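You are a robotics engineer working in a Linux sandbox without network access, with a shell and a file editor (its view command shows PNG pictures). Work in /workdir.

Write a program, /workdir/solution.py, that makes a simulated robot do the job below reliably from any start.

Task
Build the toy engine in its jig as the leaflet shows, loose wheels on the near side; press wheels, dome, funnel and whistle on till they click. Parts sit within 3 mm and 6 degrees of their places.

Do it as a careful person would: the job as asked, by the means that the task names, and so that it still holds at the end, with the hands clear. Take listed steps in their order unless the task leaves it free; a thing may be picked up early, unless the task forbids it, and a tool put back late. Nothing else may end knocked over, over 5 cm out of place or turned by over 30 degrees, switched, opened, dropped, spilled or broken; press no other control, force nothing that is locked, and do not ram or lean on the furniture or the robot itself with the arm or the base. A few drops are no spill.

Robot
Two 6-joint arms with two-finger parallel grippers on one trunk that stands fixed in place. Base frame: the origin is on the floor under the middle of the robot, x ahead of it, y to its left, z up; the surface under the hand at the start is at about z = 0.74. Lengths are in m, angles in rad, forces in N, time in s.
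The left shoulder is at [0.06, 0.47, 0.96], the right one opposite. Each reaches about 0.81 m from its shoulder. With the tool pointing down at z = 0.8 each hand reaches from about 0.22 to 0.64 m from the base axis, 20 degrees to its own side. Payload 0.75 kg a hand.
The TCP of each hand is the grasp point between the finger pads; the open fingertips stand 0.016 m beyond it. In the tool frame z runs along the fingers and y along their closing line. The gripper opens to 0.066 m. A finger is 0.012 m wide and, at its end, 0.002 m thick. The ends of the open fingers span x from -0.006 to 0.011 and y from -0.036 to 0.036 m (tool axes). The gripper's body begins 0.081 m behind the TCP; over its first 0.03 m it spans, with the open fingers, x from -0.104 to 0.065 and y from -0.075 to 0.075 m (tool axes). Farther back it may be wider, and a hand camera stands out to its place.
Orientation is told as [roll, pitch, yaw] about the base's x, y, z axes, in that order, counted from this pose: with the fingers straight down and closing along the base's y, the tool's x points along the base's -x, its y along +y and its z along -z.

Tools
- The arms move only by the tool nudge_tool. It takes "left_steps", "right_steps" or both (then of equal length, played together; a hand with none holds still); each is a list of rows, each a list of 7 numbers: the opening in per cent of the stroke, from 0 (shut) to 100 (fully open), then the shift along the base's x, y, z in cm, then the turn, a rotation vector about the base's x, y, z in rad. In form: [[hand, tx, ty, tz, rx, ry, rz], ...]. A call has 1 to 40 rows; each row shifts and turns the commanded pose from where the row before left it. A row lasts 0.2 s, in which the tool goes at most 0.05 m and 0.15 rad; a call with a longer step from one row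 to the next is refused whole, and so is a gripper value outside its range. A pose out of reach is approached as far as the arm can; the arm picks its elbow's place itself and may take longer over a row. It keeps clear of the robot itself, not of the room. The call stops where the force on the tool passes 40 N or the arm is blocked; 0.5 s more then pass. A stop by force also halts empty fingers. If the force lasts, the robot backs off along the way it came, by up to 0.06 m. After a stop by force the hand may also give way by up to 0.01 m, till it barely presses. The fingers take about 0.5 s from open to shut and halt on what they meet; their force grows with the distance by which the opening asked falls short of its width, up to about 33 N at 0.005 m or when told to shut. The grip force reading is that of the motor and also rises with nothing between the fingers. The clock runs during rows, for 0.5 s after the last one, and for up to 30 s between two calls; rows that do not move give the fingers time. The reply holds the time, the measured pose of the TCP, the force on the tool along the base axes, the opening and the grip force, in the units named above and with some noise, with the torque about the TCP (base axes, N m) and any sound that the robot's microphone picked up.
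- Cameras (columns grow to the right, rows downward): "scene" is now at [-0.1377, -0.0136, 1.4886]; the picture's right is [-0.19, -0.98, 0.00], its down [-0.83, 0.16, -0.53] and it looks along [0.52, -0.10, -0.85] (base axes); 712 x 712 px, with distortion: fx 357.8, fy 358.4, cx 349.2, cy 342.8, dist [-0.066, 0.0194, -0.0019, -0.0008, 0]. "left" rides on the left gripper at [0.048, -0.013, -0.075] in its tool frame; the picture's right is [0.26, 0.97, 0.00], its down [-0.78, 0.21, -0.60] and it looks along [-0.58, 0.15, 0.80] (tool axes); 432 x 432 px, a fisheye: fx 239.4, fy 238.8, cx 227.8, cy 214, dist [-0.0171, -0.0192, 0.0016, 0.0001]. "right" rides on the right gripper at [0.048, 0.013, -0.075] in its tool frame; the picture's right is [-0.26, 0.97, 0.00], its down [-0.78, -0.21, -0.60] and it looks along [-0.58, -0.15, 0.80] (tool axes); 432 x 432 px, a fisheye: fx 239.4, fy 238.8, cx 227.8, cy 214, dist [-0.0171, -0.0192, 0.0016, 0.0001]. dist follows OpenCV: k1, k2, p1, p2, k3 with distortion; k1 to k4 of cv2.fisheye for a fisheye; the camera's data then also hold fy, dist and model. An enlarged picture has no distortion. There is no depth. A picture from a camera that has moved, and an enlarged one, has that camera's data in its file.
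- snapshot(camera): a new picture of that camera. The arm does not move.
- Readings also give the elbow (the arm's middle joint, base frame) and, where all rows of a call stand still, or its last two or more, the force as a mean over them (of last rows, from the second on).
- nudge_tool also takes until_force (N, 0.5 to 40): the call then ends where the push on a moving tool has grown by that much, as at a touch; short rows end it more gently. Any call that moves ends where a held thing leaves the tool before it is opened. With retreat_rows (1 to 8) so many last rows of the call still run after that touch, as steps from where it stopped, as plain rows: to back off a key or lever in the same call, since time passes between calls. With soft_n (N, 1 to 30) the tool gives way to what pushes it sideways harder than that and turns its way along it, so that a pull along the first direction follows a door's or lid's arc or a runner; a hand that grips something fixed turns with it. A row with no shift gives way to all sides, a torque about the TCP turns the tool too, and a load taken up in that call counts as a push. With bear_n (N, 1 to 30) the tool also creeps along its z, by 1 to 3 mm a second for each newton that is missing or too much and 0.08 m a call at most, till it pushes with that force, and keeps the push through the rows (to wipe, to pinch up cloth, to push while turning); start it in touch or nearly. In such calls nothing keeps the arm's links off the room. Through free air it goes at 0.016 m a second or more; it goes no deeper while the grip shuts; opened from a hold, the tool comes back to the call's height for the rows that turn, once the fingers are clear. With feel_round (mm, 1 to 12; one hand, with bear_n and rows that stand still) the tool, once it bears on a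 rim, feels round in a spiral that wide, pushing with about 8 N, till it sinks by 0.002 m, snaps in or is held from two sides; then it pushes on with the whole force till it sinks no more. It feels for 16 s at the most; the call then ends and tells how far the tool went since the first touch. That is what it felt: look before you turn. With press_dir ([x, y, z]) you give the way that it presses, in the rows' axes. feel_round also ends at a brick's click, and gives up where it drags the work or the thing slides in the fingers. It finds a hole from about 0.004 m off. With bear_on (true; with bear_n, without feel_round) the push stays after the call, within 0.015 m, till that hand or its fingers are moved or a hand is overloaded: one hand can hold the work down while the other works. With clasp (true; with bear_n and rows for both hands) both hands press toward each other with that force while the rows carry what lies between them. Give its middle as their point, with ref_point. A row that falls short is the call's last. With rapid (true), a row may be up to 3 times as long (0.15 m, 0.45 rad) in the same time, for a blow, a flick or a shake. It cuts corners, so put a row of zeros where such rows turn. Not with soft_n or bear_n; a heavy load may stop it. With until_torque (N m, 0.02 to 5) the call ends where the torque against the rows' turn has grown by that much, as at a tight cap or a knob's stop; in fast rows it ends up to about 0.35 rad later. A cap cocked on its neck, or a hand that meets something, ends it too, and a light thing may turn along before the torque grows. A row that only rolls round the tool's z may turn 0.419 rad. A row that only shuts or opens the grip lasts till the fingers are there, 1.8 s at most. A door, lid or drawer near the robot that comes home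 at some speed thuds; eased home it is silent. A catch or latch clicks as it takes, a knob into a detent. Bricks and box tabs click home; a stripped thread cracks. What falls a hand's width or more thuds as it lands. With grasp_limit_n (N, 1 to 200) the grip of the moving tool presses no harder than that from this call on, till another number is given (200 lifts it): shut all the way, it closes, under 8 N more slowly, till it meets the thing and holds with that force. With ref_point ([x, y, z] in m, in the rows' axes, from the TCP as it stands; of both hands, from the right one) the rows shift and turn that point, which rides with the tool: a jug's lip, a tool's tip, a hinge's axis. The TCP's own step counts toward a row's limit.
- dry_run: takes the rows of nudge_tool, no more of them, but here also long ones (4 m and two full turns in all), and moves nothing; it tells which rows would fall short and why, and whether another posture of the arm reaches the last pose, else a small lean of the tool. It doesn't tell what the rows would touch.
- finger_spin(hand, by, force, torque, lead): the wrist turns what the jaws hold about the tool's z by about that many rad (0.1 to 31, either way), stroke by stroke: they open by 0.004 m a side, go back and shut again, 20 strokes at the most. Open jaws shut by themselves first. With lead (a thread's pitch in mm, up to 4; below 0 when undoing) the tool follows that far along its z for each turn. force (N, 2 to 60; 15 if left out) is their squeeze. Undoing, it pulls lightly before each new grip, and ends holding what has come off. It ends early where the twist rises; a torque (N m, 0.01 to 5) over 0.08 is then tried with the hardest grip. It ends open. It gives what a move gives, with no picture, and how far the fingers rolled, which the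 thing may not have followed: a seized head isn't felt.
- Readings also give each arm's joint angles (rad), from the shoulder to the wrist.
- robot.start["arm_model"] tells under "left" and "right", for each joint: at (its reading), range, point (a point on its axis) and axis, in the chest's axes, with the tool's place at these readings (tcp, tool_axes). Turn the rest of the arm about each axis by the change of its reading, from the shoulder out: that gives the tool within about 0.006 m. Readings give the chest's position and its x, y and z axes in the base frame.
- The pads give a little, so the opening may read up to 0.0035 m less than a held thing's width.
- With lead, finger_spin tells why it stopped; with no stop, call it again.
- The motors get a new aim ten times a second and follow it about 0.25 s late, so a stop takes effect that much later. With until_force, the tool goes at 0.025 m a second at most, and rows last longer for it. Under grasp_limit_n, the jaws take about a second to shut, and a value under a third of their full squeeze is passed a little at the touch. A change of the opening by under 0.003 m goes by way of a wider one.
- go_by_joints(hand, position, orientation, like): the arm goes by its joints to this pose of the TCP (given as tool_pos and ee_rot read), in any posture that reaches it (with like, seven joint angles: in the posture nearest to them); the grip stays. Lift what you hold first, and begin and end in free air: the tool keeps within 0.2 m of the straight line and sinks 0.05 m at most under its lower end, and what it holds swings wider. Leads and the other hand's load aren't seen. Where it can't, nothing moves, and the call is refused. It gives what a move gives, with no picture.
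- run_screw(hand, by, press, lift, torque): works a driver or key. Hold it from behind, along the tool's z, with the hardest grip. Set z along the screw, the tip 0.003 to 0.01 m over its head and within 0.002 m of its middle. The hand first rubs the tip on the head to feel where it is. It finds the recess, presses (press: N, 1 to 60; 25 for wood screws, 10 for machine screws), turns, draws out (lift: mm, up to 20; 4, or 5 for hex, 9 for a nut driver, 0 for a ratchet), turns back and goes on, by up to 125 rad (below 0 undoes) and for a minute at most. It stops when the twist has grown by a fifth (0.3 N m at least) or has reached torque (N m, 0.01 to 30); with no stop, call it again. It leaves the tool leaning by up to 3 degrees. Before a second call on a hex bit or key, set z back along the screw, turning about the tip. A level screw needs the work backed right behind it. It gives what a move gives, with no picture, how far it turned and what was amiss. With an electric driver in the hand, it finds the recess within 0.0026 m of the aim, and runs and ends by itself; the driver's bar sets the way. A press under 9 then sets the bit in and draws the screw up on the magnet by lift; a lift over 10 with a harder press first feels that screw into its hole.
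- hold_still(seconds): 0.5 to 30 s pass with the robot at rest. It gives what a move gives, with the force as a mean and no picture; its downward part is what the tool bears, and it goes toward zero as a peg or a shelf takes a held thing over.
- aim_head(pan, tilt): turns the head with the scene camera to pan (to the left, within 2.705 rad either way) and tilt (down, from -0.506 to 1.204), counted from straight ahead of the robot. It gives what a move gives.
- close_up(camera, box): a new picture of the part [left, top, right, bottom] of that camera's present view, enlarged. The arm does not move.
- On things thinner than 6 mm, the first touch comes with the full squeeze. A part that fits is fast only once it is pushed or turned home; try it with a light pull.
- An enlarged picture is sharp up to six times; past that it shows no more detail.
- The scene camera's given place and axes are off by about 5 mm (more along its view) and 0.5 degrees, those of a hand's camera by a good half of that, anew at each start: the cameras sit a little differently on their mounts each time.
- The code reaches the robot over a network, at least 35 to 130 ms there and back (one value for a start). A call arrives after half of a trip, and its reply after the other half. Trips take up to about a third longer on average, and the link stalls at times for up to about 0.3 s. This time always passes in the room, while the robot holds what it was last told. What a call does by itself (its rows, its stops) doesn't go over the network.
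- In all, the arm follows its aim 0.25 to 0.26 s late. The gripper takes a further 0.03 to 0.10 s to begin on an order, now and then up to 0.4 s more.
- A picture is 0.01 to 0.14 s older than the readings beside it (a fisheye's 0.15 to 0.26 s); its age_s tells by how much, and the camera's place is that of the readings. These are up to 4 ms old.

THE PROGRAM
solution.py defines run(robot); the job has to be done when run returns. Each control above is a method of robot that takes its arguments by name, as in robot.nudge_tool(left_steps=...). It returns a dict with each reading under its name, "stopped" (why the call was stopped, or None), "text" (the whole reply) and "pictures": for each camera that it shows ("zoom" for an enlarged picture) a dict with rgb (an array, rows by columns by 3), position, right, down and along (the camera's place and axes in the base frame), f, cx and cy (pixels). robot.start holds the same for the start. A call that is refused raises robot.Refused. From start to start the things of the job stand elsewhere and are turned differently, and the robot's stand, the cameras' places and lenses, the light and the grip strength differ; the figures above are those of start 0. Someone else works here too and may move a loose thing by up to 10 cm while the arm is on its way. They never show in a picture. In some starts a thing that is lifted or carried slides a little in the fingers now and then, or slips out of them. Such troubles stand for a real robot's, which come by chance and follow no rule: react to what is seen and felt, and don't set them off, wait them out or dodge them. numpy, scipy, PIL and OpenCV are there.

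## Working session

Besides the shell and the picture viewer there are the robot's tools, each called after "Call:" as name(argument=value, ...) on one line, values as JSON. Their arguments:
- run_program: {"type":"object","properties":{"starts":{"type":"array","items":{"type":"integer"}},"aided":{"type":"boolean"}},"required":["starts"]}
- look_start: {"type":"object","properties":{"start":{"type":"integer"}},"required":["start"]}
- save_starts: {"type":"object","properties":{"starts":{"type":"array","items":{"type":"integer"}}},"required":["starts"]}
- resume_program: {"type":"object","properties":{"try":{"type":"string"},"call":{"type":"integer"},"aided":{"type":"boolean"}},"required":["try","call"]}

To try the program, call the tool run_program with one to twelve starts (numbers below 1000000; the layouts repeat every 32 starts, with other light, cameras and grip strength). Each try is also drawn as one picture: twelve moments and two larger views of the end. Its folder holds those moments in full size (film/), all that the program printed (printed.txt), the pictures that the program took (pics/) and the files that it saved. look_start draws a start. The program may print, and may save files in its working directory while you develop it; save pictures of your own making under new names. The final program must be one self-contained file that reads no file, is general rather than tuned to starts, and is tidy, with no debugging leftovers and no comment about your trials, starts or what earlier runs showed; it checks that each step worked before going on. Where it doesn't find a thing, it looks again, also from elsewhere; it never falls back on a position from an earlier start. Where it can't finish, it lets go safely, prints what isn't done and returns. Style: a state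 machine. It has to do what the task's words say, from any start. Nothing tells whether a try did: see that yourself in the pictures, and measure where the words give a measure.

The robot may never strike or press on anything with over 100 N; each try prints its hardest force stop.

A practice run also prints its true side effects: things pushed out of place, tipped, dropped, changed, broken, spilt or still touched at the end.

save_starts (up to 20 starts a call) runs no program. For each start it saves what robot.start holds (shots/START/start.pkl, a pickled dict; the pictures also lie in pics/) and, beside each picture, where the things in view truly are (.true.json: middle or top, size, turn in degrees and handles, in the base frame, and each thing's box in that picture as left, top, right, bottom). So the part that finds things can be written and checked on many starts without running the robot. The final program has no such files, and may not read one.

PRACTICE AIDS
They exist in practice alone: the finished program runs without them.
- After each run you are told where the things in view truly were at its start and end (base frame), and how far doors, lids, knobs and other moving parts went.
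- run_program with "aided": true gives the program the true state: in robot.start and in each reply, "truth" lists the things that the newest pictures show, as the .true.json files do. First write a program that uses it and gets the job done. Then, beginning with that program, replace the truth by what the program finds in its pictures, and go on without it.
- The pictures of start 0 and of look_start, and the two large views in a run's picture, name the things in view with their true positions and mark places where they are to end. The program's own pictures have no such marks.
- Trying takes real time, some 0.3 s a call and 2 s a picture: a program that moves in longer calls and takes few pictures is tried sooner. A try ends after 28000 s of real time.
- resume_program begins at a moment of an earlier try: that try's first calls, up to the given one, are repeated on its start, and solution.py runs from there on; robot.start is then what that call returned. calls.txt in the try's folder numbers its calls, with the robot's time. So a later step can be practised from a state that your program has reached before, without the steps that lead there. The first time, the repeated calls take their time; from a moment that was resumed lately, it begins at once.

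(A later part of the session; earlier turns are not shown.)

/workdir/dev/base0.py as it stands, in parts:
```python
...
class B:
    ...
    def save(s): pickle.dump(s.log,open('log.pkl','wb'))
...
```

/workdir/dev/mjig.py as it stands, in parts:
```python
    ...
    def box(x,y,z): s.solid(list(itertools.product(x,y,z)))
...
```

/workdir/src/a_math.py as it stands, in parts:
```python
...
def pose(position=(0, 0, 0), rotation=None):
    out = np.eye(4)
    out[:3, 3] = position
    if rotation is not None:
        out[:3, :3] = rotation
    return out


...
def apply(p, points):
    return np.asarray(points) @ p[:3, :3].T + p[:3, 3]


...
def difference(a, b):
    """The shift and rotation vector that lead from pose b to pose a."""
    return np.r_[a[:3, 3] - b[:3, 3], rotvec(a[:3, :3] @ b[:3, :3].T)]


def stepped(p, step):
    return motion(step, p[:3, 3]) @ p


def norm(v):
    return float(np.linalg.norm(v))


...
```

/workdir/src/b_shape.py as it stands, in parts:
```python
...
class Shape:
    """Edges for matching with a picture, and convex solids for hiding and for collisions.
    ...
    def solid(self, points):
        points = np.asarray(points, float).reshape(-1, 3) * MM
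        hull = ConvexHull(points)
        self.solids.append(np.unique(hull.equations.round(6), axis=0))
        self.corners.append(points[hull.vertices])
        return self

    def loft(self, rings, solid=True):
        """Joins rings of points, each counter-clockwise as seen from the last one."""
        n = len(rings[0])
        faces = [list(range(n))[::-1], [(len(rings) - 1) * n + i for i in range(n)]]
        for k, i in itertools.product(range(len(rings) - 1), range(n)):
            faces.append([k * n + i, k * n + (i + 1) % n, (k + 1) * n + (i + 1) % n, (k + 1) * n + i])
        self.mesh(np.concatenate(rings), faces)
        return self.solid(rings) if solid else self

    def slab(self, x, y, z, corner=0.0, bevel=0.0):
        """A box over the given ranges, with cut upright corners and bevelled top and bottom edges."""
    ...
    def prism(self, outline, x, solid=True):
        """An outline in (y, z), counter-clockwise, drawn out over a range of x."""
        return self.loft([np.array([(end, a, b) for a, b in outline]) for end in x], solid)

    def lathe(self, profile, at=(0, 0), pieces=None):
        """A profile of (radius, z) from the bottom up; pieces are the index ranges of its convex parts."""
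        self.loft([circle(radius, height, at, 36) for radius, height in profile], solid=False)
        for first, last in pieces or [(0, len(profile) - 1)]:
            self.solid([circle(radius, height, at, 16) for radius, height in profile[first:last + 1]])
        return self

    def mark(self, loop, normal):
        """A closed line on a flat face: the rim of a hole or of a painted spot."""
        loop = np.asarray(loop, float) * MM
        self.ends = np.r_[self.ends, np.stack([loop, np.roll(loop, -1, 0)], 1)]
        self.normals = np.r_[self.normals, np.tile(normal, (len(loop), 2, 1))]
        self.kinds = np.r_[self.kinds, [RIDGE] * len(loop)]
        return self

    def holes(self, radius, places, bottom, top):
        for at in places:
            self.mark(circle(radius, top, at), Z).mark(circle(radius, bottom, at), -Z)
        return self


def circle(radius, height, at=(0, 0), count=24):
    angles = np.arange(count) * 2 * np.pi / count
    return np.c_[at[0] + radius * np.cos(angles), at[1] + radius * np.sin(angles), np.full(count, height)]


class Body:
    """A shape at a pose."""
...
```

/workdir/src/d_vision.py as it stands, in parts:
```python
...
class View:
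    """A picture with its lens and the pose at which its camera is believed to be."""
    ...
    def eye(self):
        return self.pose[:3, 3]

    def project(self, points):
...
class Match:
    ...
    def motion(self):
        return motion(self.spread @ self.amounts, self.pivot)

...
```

View /workdir/tmp/m.png

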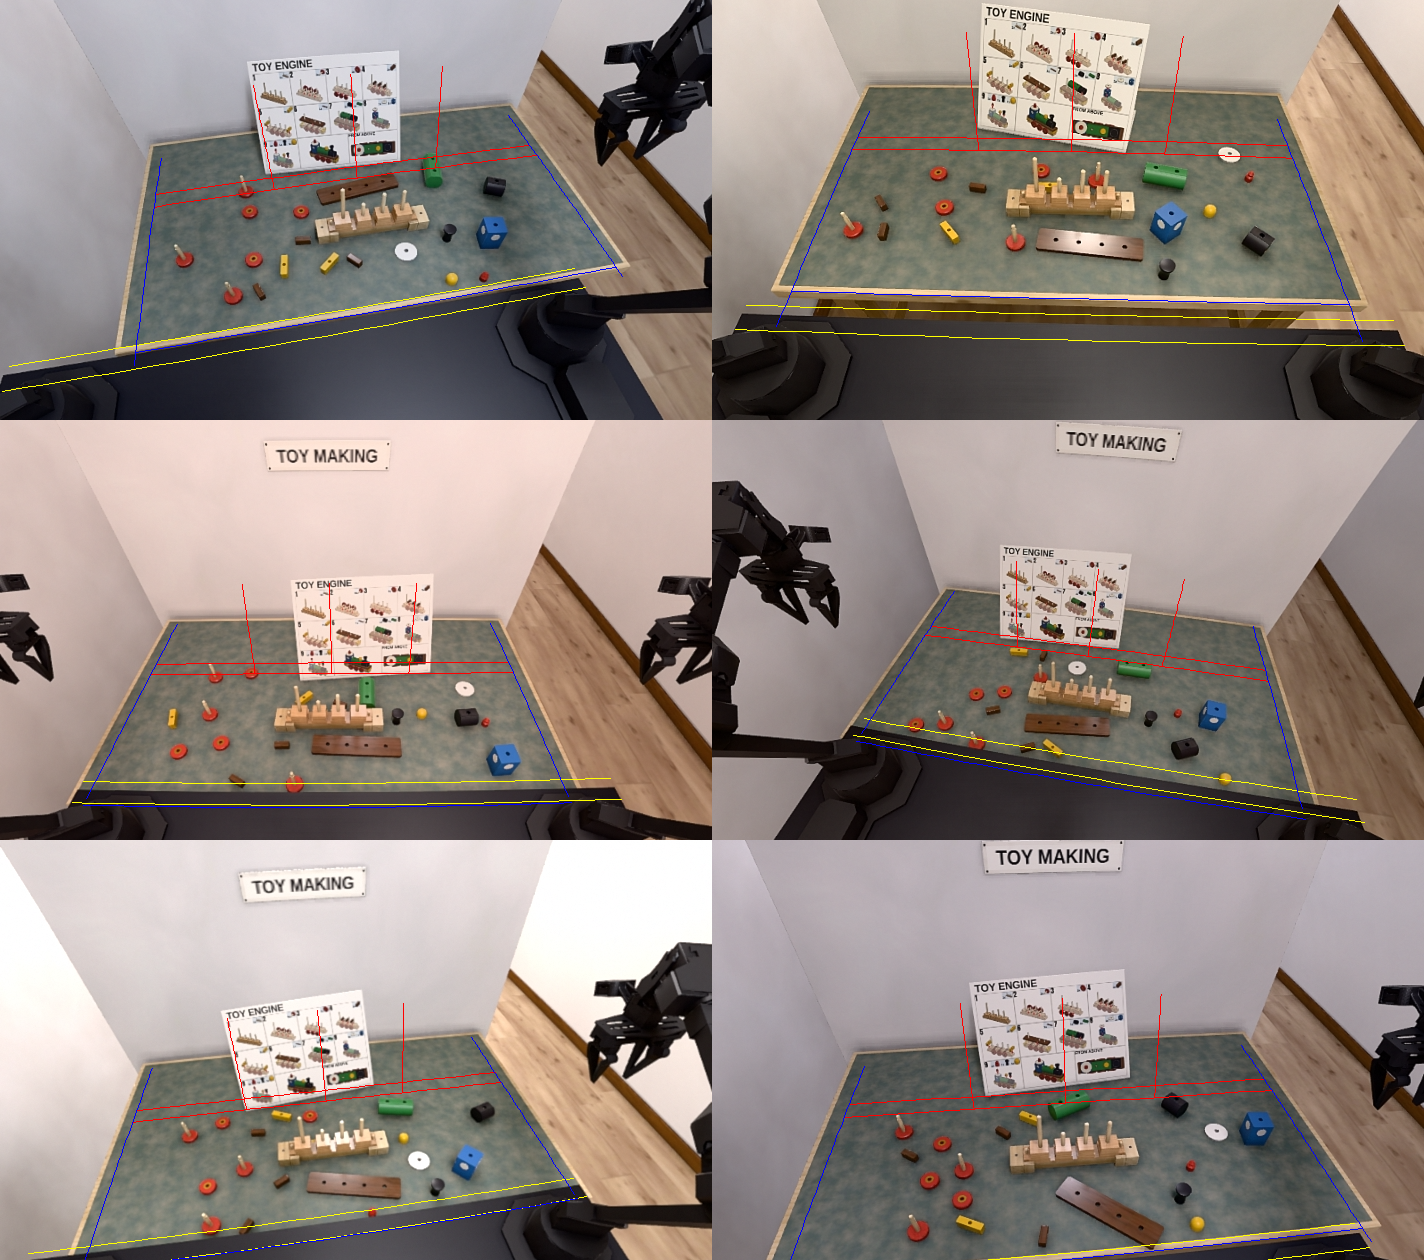

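```bash
cd /workdir && cat > tmp/t.py <<'EOF'
exec(open("/workdir/dev/fitjig.py").read().rsplit("if __name__",1)[0])
from scipy.optimize import least_squares
for st,px in ((0,[(247,122),(399,111),(264,233),(401,223)]),(10,[(258,202),(412,189),(273,315),(418,298)]),(1,[(270,64),(438,84),(267,189),(416,211)])):
    run=f'006_start{st}'; names=[f.split('/')[-1][:-4] for f in sorted(glob.glob(f'/workdir/runs/{run}/pics/*.png'))][3:]
    v=View(load(run,names[0])); J=pickle.load(open('/workdir/tmp/jigfits.pkl','rb'))[st]['J'][:3,3]
    def res(x):
        P=np.array([(x[5],x[3]/2,x[4]),(x[5],-x[3]/2,x[4]),(0,x[3]/2,0),(0,-x[3]/2,0)]); return (v.project(apply(pose([x[0],x[1],.745],rot(Z*x[2])),P))-px).ravel()
    s=least_squares(res,[.75,0,0,.4,.3,.08]); print(st,(s.x-np.r_[J[:2],0,0,0,0])*1e3,s.fun)
EOF
python3 tmp/t.py
cat > src/c_parts.py <<'EOF'
# ----------------------------------------------------------------------------- the engine's parts

TABLE = 0.74
SLOTS = (52, 0, -52)
AXLE_HEIGHT = 31


def jig_shape():
    """The jig with the chassis in it. The engine runs along y, with the tall peg at the plus end."""
    outline = [(-119, 20), (119, 20), (119, 36), (102, 36), (102, 55.8)]
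    for y in SLOTS:
        outline += [(y + 8, 55.8), (y + 8, 37), (y + 5.5, 37), (y + 5.5, 26),
                    (y - 5.5, 26), (y - 5.5, 37), (y - 8, 37), (y - 8, 55.8)]
    shape = Shape().prism(outline + [(-102, 55.8), (-102, 36), (-119, 36)], (-20, 20), solid=False)
    shape.slab((-20, 20), (-119, 119), (0, 20)).box((-20, 20), (-119, 119), (20, 26))
    for lower, upper in (((-119, -57.5), (-102, -60)), ((-46.5, -5.5), (-44, -8)),
                         ((5.5, 46.5), (8, 44)), ((57.5, 119), (60, 102))):
        shape.box((-20, 20), lower, (25, 36)).box((-20, 20), upper, (35, 55.8))
    for y, top in ((78, 152), (26, 95.8), (-26, 120.4), (-78, 120.4)):
        shape.lathe([(5, 55), (5, top - 2.2), (3.5, top)], (0, y))
    for end in (1, -1):
        shape.lathe([(3.9, 35), (3.9, 48.6), (2.6, 50.6)], (0, end * 110.5))
        shape.slab((-30.2, 30.2), sorted((end * 120, end * 150)), (0, 29)).mark(circle(3, 29.3, (0, end * 135)), Z)
        for side in (1, -1):
            shape.slab(sorted((side * 21, side * 30.2)), sorted((end * 95, end * 118.8)), (0, 29))
    return shape


def drum_shape(length, holes):
    """A lying cylinder, flat at the top and the bottom."""
    angles = np.linspace(-1, 1, 9) * np.arcsin(22 / 25)
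    side = 25 * np.c_[np.cos(angles), np.sin(angles)]
    return Shape().prism(np.r_[side, -side] + (0, 22), (-length / 2, length / 2)).holes(5.5, holes, 0, 44)


def cab_shape():
    shape = Shape().slab((-26, 26), (-26, 26), (0, 66), corner=2).holes(5.5, [(0, 0)], 0, 66)
    window = circle(11.2, 26, (0, 46.5))[:, [2, 0, 1]]
    for quarter in range(4):
        turn = rot(Z * quarter * np.pi / 2)
        shape.mark(window @ turn.T, turn @ X)
    return shape


def wheel_shape():
    return Shape().lathe([(20, 0), (22, 2), (22, 10), (20, 12)])


class Kind:
    """A kind of part, as it stands upright on the origin.

    turns: in how many turns about z it looks the same (0 for round parts); flips: whether also upside down.
    grips: (point between the pads, closing direction, width, how far the fingertips pass the point), in mm."""

    def __init__(self, name, pieces, turns, flips, grips):
        self.name, self.pieces, self.round, self.flips = name, pieces, turns == 0, flips
        self.colour = pieces[0][1]
        self.corners = np.concatenate([corners for shape, _ in pieces for corners in shape.corners])
        self.height = self.corners[:, 2].max()
        self.middle = Z * self.height / 2
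        self.turns = turns or 24
        self.symmetries = [pose(rotation=rot(Z * 2 * np.pi * k / self.turns)) for k in range(self.turns)]
        if flips:
            self.symmetries += [turn @ pose(Z * self.height, rot(X * np.pi)) for turn in self.symmetries]
        self.grips = [(np.array(point) * MM, closing, width * MM, depth * MM) for point, closing, width, depth in grips]

    def bodies(self, place):
        return [Body(shape, place, colour) for shape, colour in self.pieces]


AXLE = Kind("axle", [(wheel_shape(), "red"),
                     (Shape().lathe([(5, 11), (5, 54), (4, 54.01), (4, 64), (3, 66)], pieces=[(0, 1), (2, 4)]), "wood")],
            0, False, [((0, 0, 45), Y, 10, 5), ((0, 0, 60.5), Y, 8, 4)])
WHEEL = Kind("wheel", [(wheel_shape().holes(9.5, [(0, 0)], 0, 12).holes(5, [(0, 0)], 0, 12), "red")],
             0, True, [((0, 0, 6.5), Y, 44, 4), ((0, 0, 8.5), Y, 44, 4)])
KEEPER = Kind("keeper", [(Shape().slab((-7.4, 7.4), (-19.8, 19.8), (0, 18.8), corner=0.6, bevel=0.6), "walnut")],
              2, True, [((0, 0, 13), Y, 40, 2), ((0, 0, 9), X, 15, 3)])
BEAM = Kind("buffer beam", [(Shape().slab((-8, 8), (-29, 29), (0, 19.6), corner=1.5).holes(4.4, [(0, 0)], 0, 19.6), "yellow")],
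            2, True, [((0, 0, 10), Y, 58, 3), ((0, 0, 10), X, 16, 3)])
PLATE = Kind("footplate", [(Shape().slab((-120, 120), (-29, 29), (0, 10), corner=3)
                            .holes(5.5, [(x, 0) for x in (-78, -26, 26, 78)], 0, 10), "walnut")],
             2, True, [((0, 0, 5.5), Y, 58, 3), ((0, 0, 7.5), Y, 58, 3)])
BOILER = Kind("boiler", [(drum_shape(102, [(-26, 0), (26, 0)]), "green")], 2, True, [((0, 0, 22), Y, 50, 10)])
SMOKEBOX = Kind("smokebox", [(drum_shape(52, [(0, 0)]), "black")], 2, True,
                [((0, 0, 22), Y, 50, 10), ((0, 0, 26), X, 52, 3)])
CAB = Kind("cab", [(cab_shape(), "blue")], 4, False, [((0, 0, 46), Y, 52, 3)])
ROOF = Kind("roof", [(Shape().lathe([(29, 0), (29, 6), (12, 10)]).holes(5.5, [(0, 0)], 0, 10), "white")],
            0, False, [((0, 0, 4.5), Y, 58, 3), ((0, 0, 6.5), Y, 58, 3)])
WHISTLE = Kind("whistle", [(Shape().lathe([(9.8, 0), (9.8, 13), (5, 15), (5, 19), (7.5, 21), (7.5, 22), (3, 27)],
                                          pieces=[(0, 2), (3, 6)]), "red")],
               0, False, [((0, 0, 7), Y, 20, 4), ((0, 0, 9), Y, 20, 4)])
DOME = Kind("dome", [(Shape().lathe([(14, 0), (14, 12), (13.2, 15.5), (11.6, 18.7), (9.2, 21.4), (5, 23.4), (1, 24)]), "yellow")],
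            0, False, [((0, 0, 7), Y, 28, 4), ((0, 0, 9), Y, 28, 4)])
FUNNEL = Kind("funnel", [(Shape().lathe([(11.5, 0), (11.2, 11), (10, 24), (16.8, 38), (16.8, 42)],
                                        pieces=[(0, 2), (2, 4)]), "black")],
              0, False, [((0, 0, 39), Y, 34, 5)])
KINDS = (AXLE, WHEEL, KEEPER, BEAM, PLATE, BOILER, SMOKEBOX, CAB, ROOF, WHISTLE, DOME, FUNNEL)

JIG = jig_shape()
LEAFLET = Shape().loft([np.array([(lean, -210, z), (back, -210, z), (back, 210, z), (lean, 210, z)])
                        for lean, back, z in ((0, 110, 0), (80, 90, 290))])
STAND = Shape().box((-400, 185), (-700, 700), (600, 840))


# ----------------------------------------------------------------------------- the hand's shape

FULL_GAP = 0.066
PAD_MIDDLE, FINGERTIP = 3.4 * MM, 15.5 * MM


def finger_shape(side, whole=True):
    """One finger, with the end of its pad at y = 0. The pads lean together toward the tips."""
    levels = [(-74, -22, 18, 8, 31), (-50, -27, 30, 6.5, 31), (-30, -18.7, 17.4, 4.84, 22.2), (15.5, -1.6, 8.5, 0, 1.45)]
    rings = [np.array([(x0, side * y0, z), (x1, side * y0, z), (x1, side * y1, z), (x0, side * y1, z)])[::side]
             for z, x0, x1, y0, y1 in levels]
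    shape = Shape().loft(rings[2:])
    shape.keep_edges(shape.ends[:, :, 2].max(1) > 0)
    return shape.solid(rings[1:3]).solid(rings[:2]) if whole else shape


def palm_shape():
    """The rail, the two camera housings and the wrist."""
    shape = Shape().box((-24, 21), (-64, 64), (-100, -73)).box((20, 66), (-25, 25), (-96, -72))
    shape.solid([(x, y, z) for y in (-23, 23) for x, z in ((-20, -100), (-63, -112), (-103, -95), (-113, -118), (-74, -138), (-20, -138))])
    return shape.box((-24, 24), (-34, 34), (-230, -100))


FINGERS = {side: finger_shape(side) for side in (1, -1)}
PALM = palm_shape()


def finger_bodies(tool, gap):
    return [Body(shape, tool @ pose(Y * side * gap / 2), "black") for side, shape in FINGERS.items()]


EOF
python3 - <<'EOF'
p='/workdir/src/b_shape.py'; s=open(p).read()
s=s.replace('''    def loft(self''','''    def box(self, x, y, z):
        return self.solid(list(itertools.product(x, y, z)))

    def keep_edges(self, kept):
        self.ends, self.normals, self.kinds = self.ends[kept], self.normals[kept], self.kinds[kept]

    def loft(self''',1); open(p,'w').write(s)
p='/workdir/src/c_parts.py'; s=open(p).read()
s=s.replace("def finger_shape(side, whole=True):","def finger_shape(side):").replace(".solid(rings[:2]) if whole else shape",".solid(rings[:2])"); open(p,'w').write(s)
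EOF
cat > dev/lib.py <<'EOF'
import os; os.environ['OMP_NUM_THREADS']='1'; os.environ['OPENBLAS_NUM_THREADS']='1'
import glob,json,pickle,time,sys
from PIL import Image
for _f in sorted(glob.glob('/workdir/src/*.py')): exec(compile(open(_f).read(),_f,'exec'))
np.set_printoptions(precision=2,suppress=True,linewidth=170)
def load(run,n):
    f=glob.glob(f'/workdir/runs/{run}/pics/{n:03d}_*.png' if isinstance(n,int) else f'/workdir/runs/{run}/pics/{n}.png')[0]
    p=json.load(open(f[:-4]+'.json')); p['rgb']=np.array(Image.open(f).convert('RGB')); return p
def names_of(run): return [f.split('/')[-1][:-4] for f in sorted(glob.glob(f'/workdir/runs/{run}/pics/*.png'))]
def tile(ims,cols,out='/workdir/tmp/m.png'):
    while len(ims)%cols: ims=ims+[ims[0]*0]
    Image.fromarray(np.vstack([np.hstack(ims[i:i+cols]) for i in range(0,len(ims),cols)])).save(out)
def dots(im,uv,col,s=1,r=12):
    for u,w in uv: cv2.circle(im,(int(((u+.5)*s-.5)*16),int(((w+.5)*s-.5)*16)),r,col,-1,cv2.LINE_AA,4)
EOF
cat > tmp/t.py <<'EOF'
exec(open('/workdir/dev/lib.py').read())
par,T=pickle.load(open('/workdir/tmp/fing3.pkl','rb')); ims=[]
for n,i in ((21,0),(24,1),(31,3)):
    p=load('005_start0',n); v=View(p); v.pose=np.eye(4); im=p['rgb'].copy()
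    for b in finger_bodies(T[i],.066)+[Body(PALM,T[i])]:
        for c in b.shape.corners: cv2.polylines(im,[cv2.convexHull((v.project(apply(b.pose,c))*16).astype(np.int32))],True,(0,255,0),1,cv2.LINE_AA,4)
    ims.append(im[150:700,:620])
tile(ims,3)
EOF
python3 tmp/t.py
```

```text
0 [251.35  62.75 -72.68 423.82 249.49 169.14] [ 0.03 -0.71  0.09  0.72 -0.04  0.67 -0.11 -0.68]
10 [264.22  10.68  82.74 419.12 255.53 161.13] [-0.26 -0.14 -0.03  0.18  0.25 -0.09  0.06  0.05]
1 [ 240.43   53.93 -197.13  416.75  257.91  148.58] [-0.07  0.59  0.38 -0.5   0.06 -0.29 -0.4   0.21]
```

View /workdir/tmp/m.png

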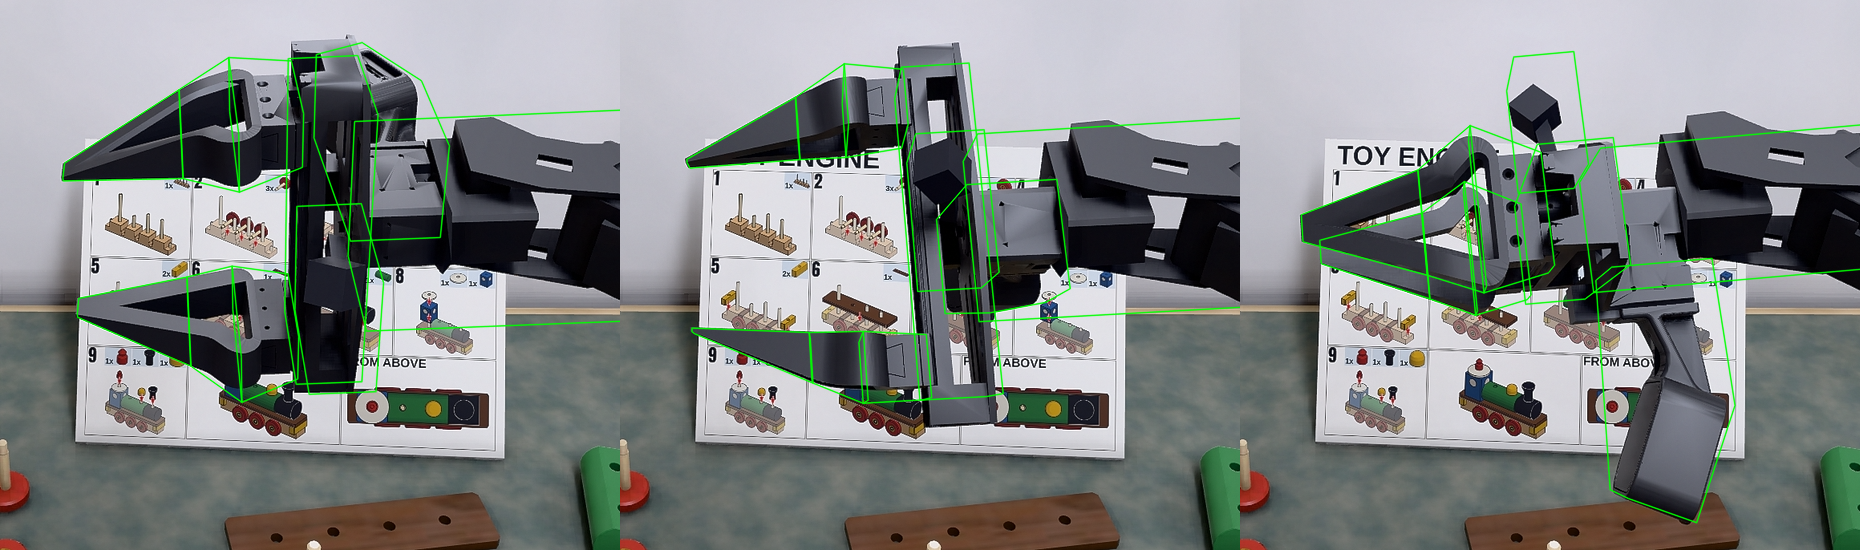

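```bash
cd /workdir && sed -i 's/Shape().box((-24, 21), (-64, 64), (-100, -73)).box((20, 66), (-25, 25), (-96, -72))/Shape().box((-24, 22), (-75, 75), (-103, -73)).box((20, 66), (-25, 25), (-94, -72))/; s/for lean, back, z in ((0, 110, 0), (80, 90, 290))/for lean, back, z in ((0, 170, 0), (160, 170, 255))/; s/(-50, -27, 30, 6.5, 31)/(-50, -27, 29, 6.5, 30)/' src/c_parts.py
cat > src/e_arm.py <<'EOF'
# ----------------------------------------------------------------------------- arms

SHOULDERS = {"left": np.array([0.06, 0.47, 0.96]), "right": np.array([0.06, -0.47, 0.96])}
UPPER_ARM, CRANK, FOREARM, HAND_LENGTH = np.hypot(0.3, 0.06), np.arctan2(0.06, 0.3), 0.3, 0.1997
JOINT_RANGE = np.array([(-1.75, 1.75), (-1.7, 1.19), (0.2, 3.0), (-2.2, 2.2), (0.2, 2.17), (-3.0, 3.0)]).T
DOWN = np.diag([-1.0, 1.0, -1.0])
CAMERA_MOUNTS = {hand: pose((0.0481, -side * 0.0127, -0.0745), rot(Z * -side * 0.2588) @ rot(Y * -0.6395) @ rot(Z * np.pi / 2)
                            @ rot(Z * 0)) for hand, side in zip(HANDS, (1, -1))}


def about_y(angle):
    c, s = np.cos(angle), np.sin(angle)
    return np.array([[c, 0, s], [0, 1, 0], [-s, 0, c]])


def about_z(angle):
    c, s = np.cos(angle), np.sin(angle)
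    return np.array([[c, -s, 0], [s, c, 0], [0, 0, 1]])


def links(hand, q):
    """The tool's pose, and a point on each joint's axis with its direction."""
    waist = about_z(q[0])
    forearm = waist @ about_y(q[1] + q[2])
    rolled = forearm @ about_z(q[3])
    tool = rolled @ about_y(q[4]) @ about_z(q[5])
    shoulder = SHOULDERS[hand]
    elbow = shoulder + waist @ about_y(q[1] + CRANK)[:, 2] * UPPER_ARM
    wrist = elbow + forearm[:, 2] * FOREARM
    return (pose(wrist + tool[:, 2] * HAND_LENGTH, tool), np.array([shoulder, shoulder, elbow, elbow, wrist, wrist]),
            np.array([Z, waist[:, 1], waist[:, 1], forearm[:, 2], rolled[:, 1], tool[:, 2]]))


def forward(hand, q):
    return links(hand, q)[0]


def inverse(hand, tool):
    """The joint angles for a tool pose, with the elbow up and the wrist unflipped; None out of reach."""
    wrist = tool[:3, 3] - tool[:3, 2] * HAND_LENGTH - SHOULDERS[hand]
    cosine = (wrist @ wrist - UPPER_ARM ** 2 - FOREARM ** 2) / (2 * UPPER_ARM * FOREARM)
    if abs(cosine) > 1:
        return None
    waist, bend = np.arctan2(wrist[1], wrist[0]), np.arccos(cosine)
    lean = np.arctan2(np.hypot(*wrist[:2]), wrist[2]) - np.arctan2(FOREARM * np.sin(bend), UPPER_ARM + FOREARM * cosine)
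    m = (about_z(waist) @ about_y(lean + bend)).T @ tool[:3, :3]
    return np.array([waist, lean - CRANK, bend + CRANK, np.arctan2(m[1, 2], m[0, 2]),
                     np.arccos(np.clip(m[2, 2], -1, 1)), np.arctan2(m[2, 1], -m[2, 0])])


def sag_and_friction(hand, q):
    """How far each joint hangs past its aim, and how far it trails its aim when it turns."""
    tool, points, axes = links(hand, q)
    centres = np.array([(points[1] + points[2]) / 2, (points[2] + points[4]) / 2, points[4] + 0.08 * tool[:3, 2]])
    weights = np.array([[0, 0, 0], [7.8, 5.9, 8.8], [0, 5.9, 8.8], [0, 0, 8.8], [0, 0, 8.8], [0, 0, 0]])
    torques = np.einsum("jm,jmk,jk->j", weights, np.cross(centres - points[:, None], -Z), axes)
    return (torques * (0, 2.8e-3, 2.4e-3, 10e-3, 10e-3, 0),
            np.array([3.5, 1.5, 7.0, 4.0, 4.5, 3.5]) * 1e-3 + np.abs(torques) * (0, 2.1e-3, 0, 0, 0, 0))


class Calibration:
    """How the hands and their cameras truly lie, as learnt from pictures of the jig and the fingers.

    The world is the frame in which the jig stands where the head camera put it. The unknowns are
    the robot's place in it and, for each arm, its foot, its joints' offsets and its camera's mount."""

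    DOUBTS = np.r_[0.01, 0.01, 0.001, 0.001, 0.001, 0.01,
                   np.tile(np.r_[[0.001] * 6, 0.014, 0.012, 0.014, 0.04, 0.03, 0.03, 0.002, 0.002, 0.0035, [0.004] * 3], 2)]
    NOISE = np.diag([0.25 * MM] * 3 + [0.0012] * 3) ** 2

    def __init__(self, pivot):
        self.pivot, self.sightings, self.mounts = pivot, [], []
        self.errors, self.covariance = np.zeros(len(self.DOUBTS)), np.diag(self.DOUBTS ** 2)

    @staticmethod
    def columns(hand, group):
        first = 6 + 18 * HANDS.index(hand) + 6 * ("foot", "joints", "mount").index(group)
        return slice(first, first + 6)

    def base(self, hand):
        return motion(self.errors[:6] + self.errors[self.columns(hand, "foot")], self.pivot)

    def mount(self, hand):
        return stepped(CAMERA_MOUNTS[hand], self.errors[self.columns(hand, "mount")])

    def tool(self, hand, q):
        return self.base(hand) @ forward(hand, q + self.errors[self.columns(hand, "joints")])

    def joints(self, hand, tool):
        q = inverse(hand, inv(self.base(hand)) @ tool)
        return None if q is None else q - self.errors[self.columns(hand, "joints")]

    def camera(self, hand, q):
        """The camera's pose, and how it shifts and turns with each unknown."""
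        tool, points, axes = links(hand, q + self.errors[self.columns(hand, "joints")])
        camera, turn = tool @ self.mount(hand), tool[:3, :3]
        slopes = np.zeros((6, len(self.errors)))
        slopes[:, :6] = np.eye(6)
        slopes[:3, 3:6] = np.cross(np.eye(3), camera[:3, 3] - self.pivot).T
        slopes[:, self.columns(hand, "foot")] = slopes[:, :6]
        slopes[:, self.columns(hand, "joints")] = np.c_[np.cross(axes, camera[:3, 3] - points), axes].T
        slopes[:, self.columns(hand, "mount")] = np.kron(np.eye(2), turn)
        return self.base(hand) @ camera, slopes

    def camera_doubt(self, hand, q):
        slopes = self.camera(hand, q)[1]
        return slopes @ self.covariance @ slopes.T + self.NOISE

    def add_sighting(self, hand, q, camera, covariance):
        self.sightings.append((hand, q, camera, np.linalg.inv(covariance + self.NOISE)))
        self.solve()

    def add_mount(self, hand, mount, covariance):
        self.mounts.append((hand, mount, np.linalg.inv(covariance + self.NOISE * 2)))
        self.solve()

    def solve(self):
        """Least squares over all that was seen; what disagrees with the rest counts for less."""
        for attempt in range(3):
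            rows = []
            for hand, q, seen, trust in self.sightings:
                camera, slopes = self.camera(hand, q)
                rows.append((slopes, difference(seen, camera), trust))
            for hand, seen, trust in self.mounts:
                rows.append((np.eye(len(self.errors))[self.columns(hand, "mount")], difference(seen, self.mount(hand)), trust))
            information = np.diag(self.DOUBTS ** -2.0)
            pull = -information @ self.errors
            for slopes, miss, trust in rows:
                extra = slopes @ self.covariance @ slopes.T
                weight = 1 / (1 + miss @ np.linalg.solve(np.linalg.inv(trust) + extra, miss) / 30)
                information = information + weight * slopes.T @ trust @ slopes
                pull = pull + weight * slopes.T @ trust @ miss
            self.errors = self.errors + np.linalg.solve(information, pull)
        self.covariance = np.linalg.inv(information)


class Link:
    """The robot, with its latest readings and the sounds heard since they were last asked for."""

    def __init__(self, robot):
        self.robot, self.readings, self.sounds = robot, dict(robot.start), []

    def call(self, control, **arguments):
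        reply = getattr(self.robot, control)(**arguments)
        self.readings.update(reply)
        self.sounds += [line for line in reply["text"].splitlines() if line.startswith("sound")]
        return reply

    def heard(self, word):
        sounds, self.sounds = self.sounds, []
        return any(word in sound for sound in sounds)


class Arm:
    """Moves one hand along true poses in the world, making up for its joints' sag and friction."""

    def __init__(self, link, hand, calibration):
        self.link, self.hand, self.calibration = link, hand, calibration
        self.opening = FULL_GAP
        self.sides = np.zeros(6)
        self.aim = self.q - sag_and_friction(hand, self.q)[0]
        self.wiggle = 0.0

    @property
    def q(self):
        roll, pitch, yaw = self.link.readings[self.hand + "_ee_rot"]
        turn = about_z(yaw) @ about_y(pitch) @ rot(X * roll) @ DOWN
        return inverse(self.hand, pose(self.link.readings[self.hand + "_tool_pos"], turn))

    @property
    def tool(self):
        return self.calibration.tool(self.hand, self.q)

    @property
    def gap(self):
        return self.link.readings[self.hand + "_finger_gap"]

    def reach(self, tool):
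        """The joint angles for a tool pose, or None if they are out of range."""
        q = self.calibration.joints(self.hand, tool)
        return q if q is not None and (q > JOINT_RANGE[0]).all() and (q < JOINT_RANGE[1]).all() else None

    def send(self, aims, **options):
        """Plays one row for each aim. Tells whether all of them ran."""
        poses = [forward(self.hand, aim) for aim in [self.aim] + list(aims)]
        rows = [[100 * float(self.opening) / FULL_GAP] + (difference(b, a) * (100, 100, 100, 1, 1, 1)).tolist()
                for a, b in zip(poses, poses[1:])]
        for first in range(0, len(rows), 40):
            if self.link.call("nudge_tool", **{self.hand + "_steps": rows[first:first + 40]}, **options)["stopped"]:
                self.sides = np.zeros(6)
                self.aim = self.q - sag_and_friction(self.hand, self.q)[0]
                return False
        self.aim = aims[-1]
        return True

    def follow(self, path, free=True, rest=0):
        """Goes through the joint angles of a path, a row each. In free air it learns how far the joints trail."""
        start, before = self.q, self.sides
        aims, reached, sides = [], start, self.sides
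        for q in path:
            turning = np.abs(q - reached) > 0.0007
            sides = np.where(turning, np.sign(q - reached), sides)
            reached = np.where(turning, q, reached)
            sag, friction = sag_and_friction(self.hand, reached)
            aims.append(np.where(reached == start, self.aim, reached - sag + sides * friction))
        self.sides = sides
        if self.wiggle:
            aims[-1:] = [aims[-1] + np.eye(6)[5] * self.wiggle * -(sides[5] or 1), aims[-1]]
        if not self.send(aims + aims[-1:] * rest):
            return False
        if free:
            short = reached - self.q
            self.aim = self.aim - np.where(short * sides > 0, short, short / 2) * (reached != start)
        return True

    def line(self, target, stride=0.02, **options):
        """Moves the tool straight to a pose, easing in at the end."""
        start = self.tool
        step = difference(target, start)
        count = int(np.ceil(max(norm(step[:3]) / stride, norm(step[3:]) / 0.08, 1e-6)))
        shares = np.arange(1, count + 1) / count if count < 3 else np.r_[np.arange(1, count), count - 0.4, count - 0.1, count] / count
        path = [self.calibration.joints(self.hand, stepped(start, step * share)) for share in shares]
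        return all(q is not None for q in path) and self.follow(path, **options)

    def swing(self, goal, **options):
        """Moves straight through the joints' angles to the goal."""
        start = self.q
        poses = [forward(self.hand, start + (goal - start) * share) for share in np.linspace(0, 1, 21)]
        steps = np.array([difference(b, a) for a, b in zip(poses, poses[1:])])
        rows = np.r_[0, np.cumsum(np.maximum(np.linalg.norm(steps[:, :3], axis=1) / 0.036, np.linalg.norm(steps[:, 3:], axis=1) / 0.11))]
        marks = np.r_[0.4, np.arange(1.2, rows[-1] - 1.0, 1.0), rows[-1] - np.array([1.0, 0.4, 0.1, 0])]
        shares = np.interp(np.unique(marks.clip(0, rows[-1])), rows, np.linspace(0, 1, 21))
        return self.follow([start + (goal - start) * share for share in shares], **options)

    def set_gap(self, opening, **options):
        self.opening = float(np.clip(opening, 0, FULL_GAP))
        return self.send([self.aim] * 3, **options)


EOF
cat > tmp/t.py <<'EOF'
exec(open('/workdir/dev/lib.py').read())
from scipy.spatial.transform import Rotation as Rot
for M in ([[0.2558,-0.7759,-0.5766],[0.9667,0.2051,0.1529],[-0.0004,-0.5966,0.8026]],[[-0.2561,-0.7755,-0.5771],[0.9666,-0.2057,-0.1526],[-0.0004,-0.5969,0.8023]]):
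    print(Rot.from_matrix(M).as_euler('ZYZ').tolist())
print(CAMERA_MOUNTS)
EOF
python3 tmp/t.py
```

```text
[2.8823775322721614, 0.6392074507396354, -1.5701472260182798]
[-2.8831078504379013, 0.6396499900152276, -1.570152863452953]
{'left': array([[ 0.26, -0.78, -0.58,  0.05],
       [ 0.97,  0.21,  0.15, -0.01],
       [ 0.  , -0.6 ,  0.8 , -0.07],
       [ 0.  ,  0.  ,  0.  ,  1.  ]]), 'right': array([[-0.26, -0.78, -0.58,  0.05],
       [ 0.97, -0.21, -0.15,  0.01],
       [ 0.  , -0.6 ,  0.8 , -0.07],
       [ 0.  ,  0.  ,  0.  ,  1.  ]])}
```

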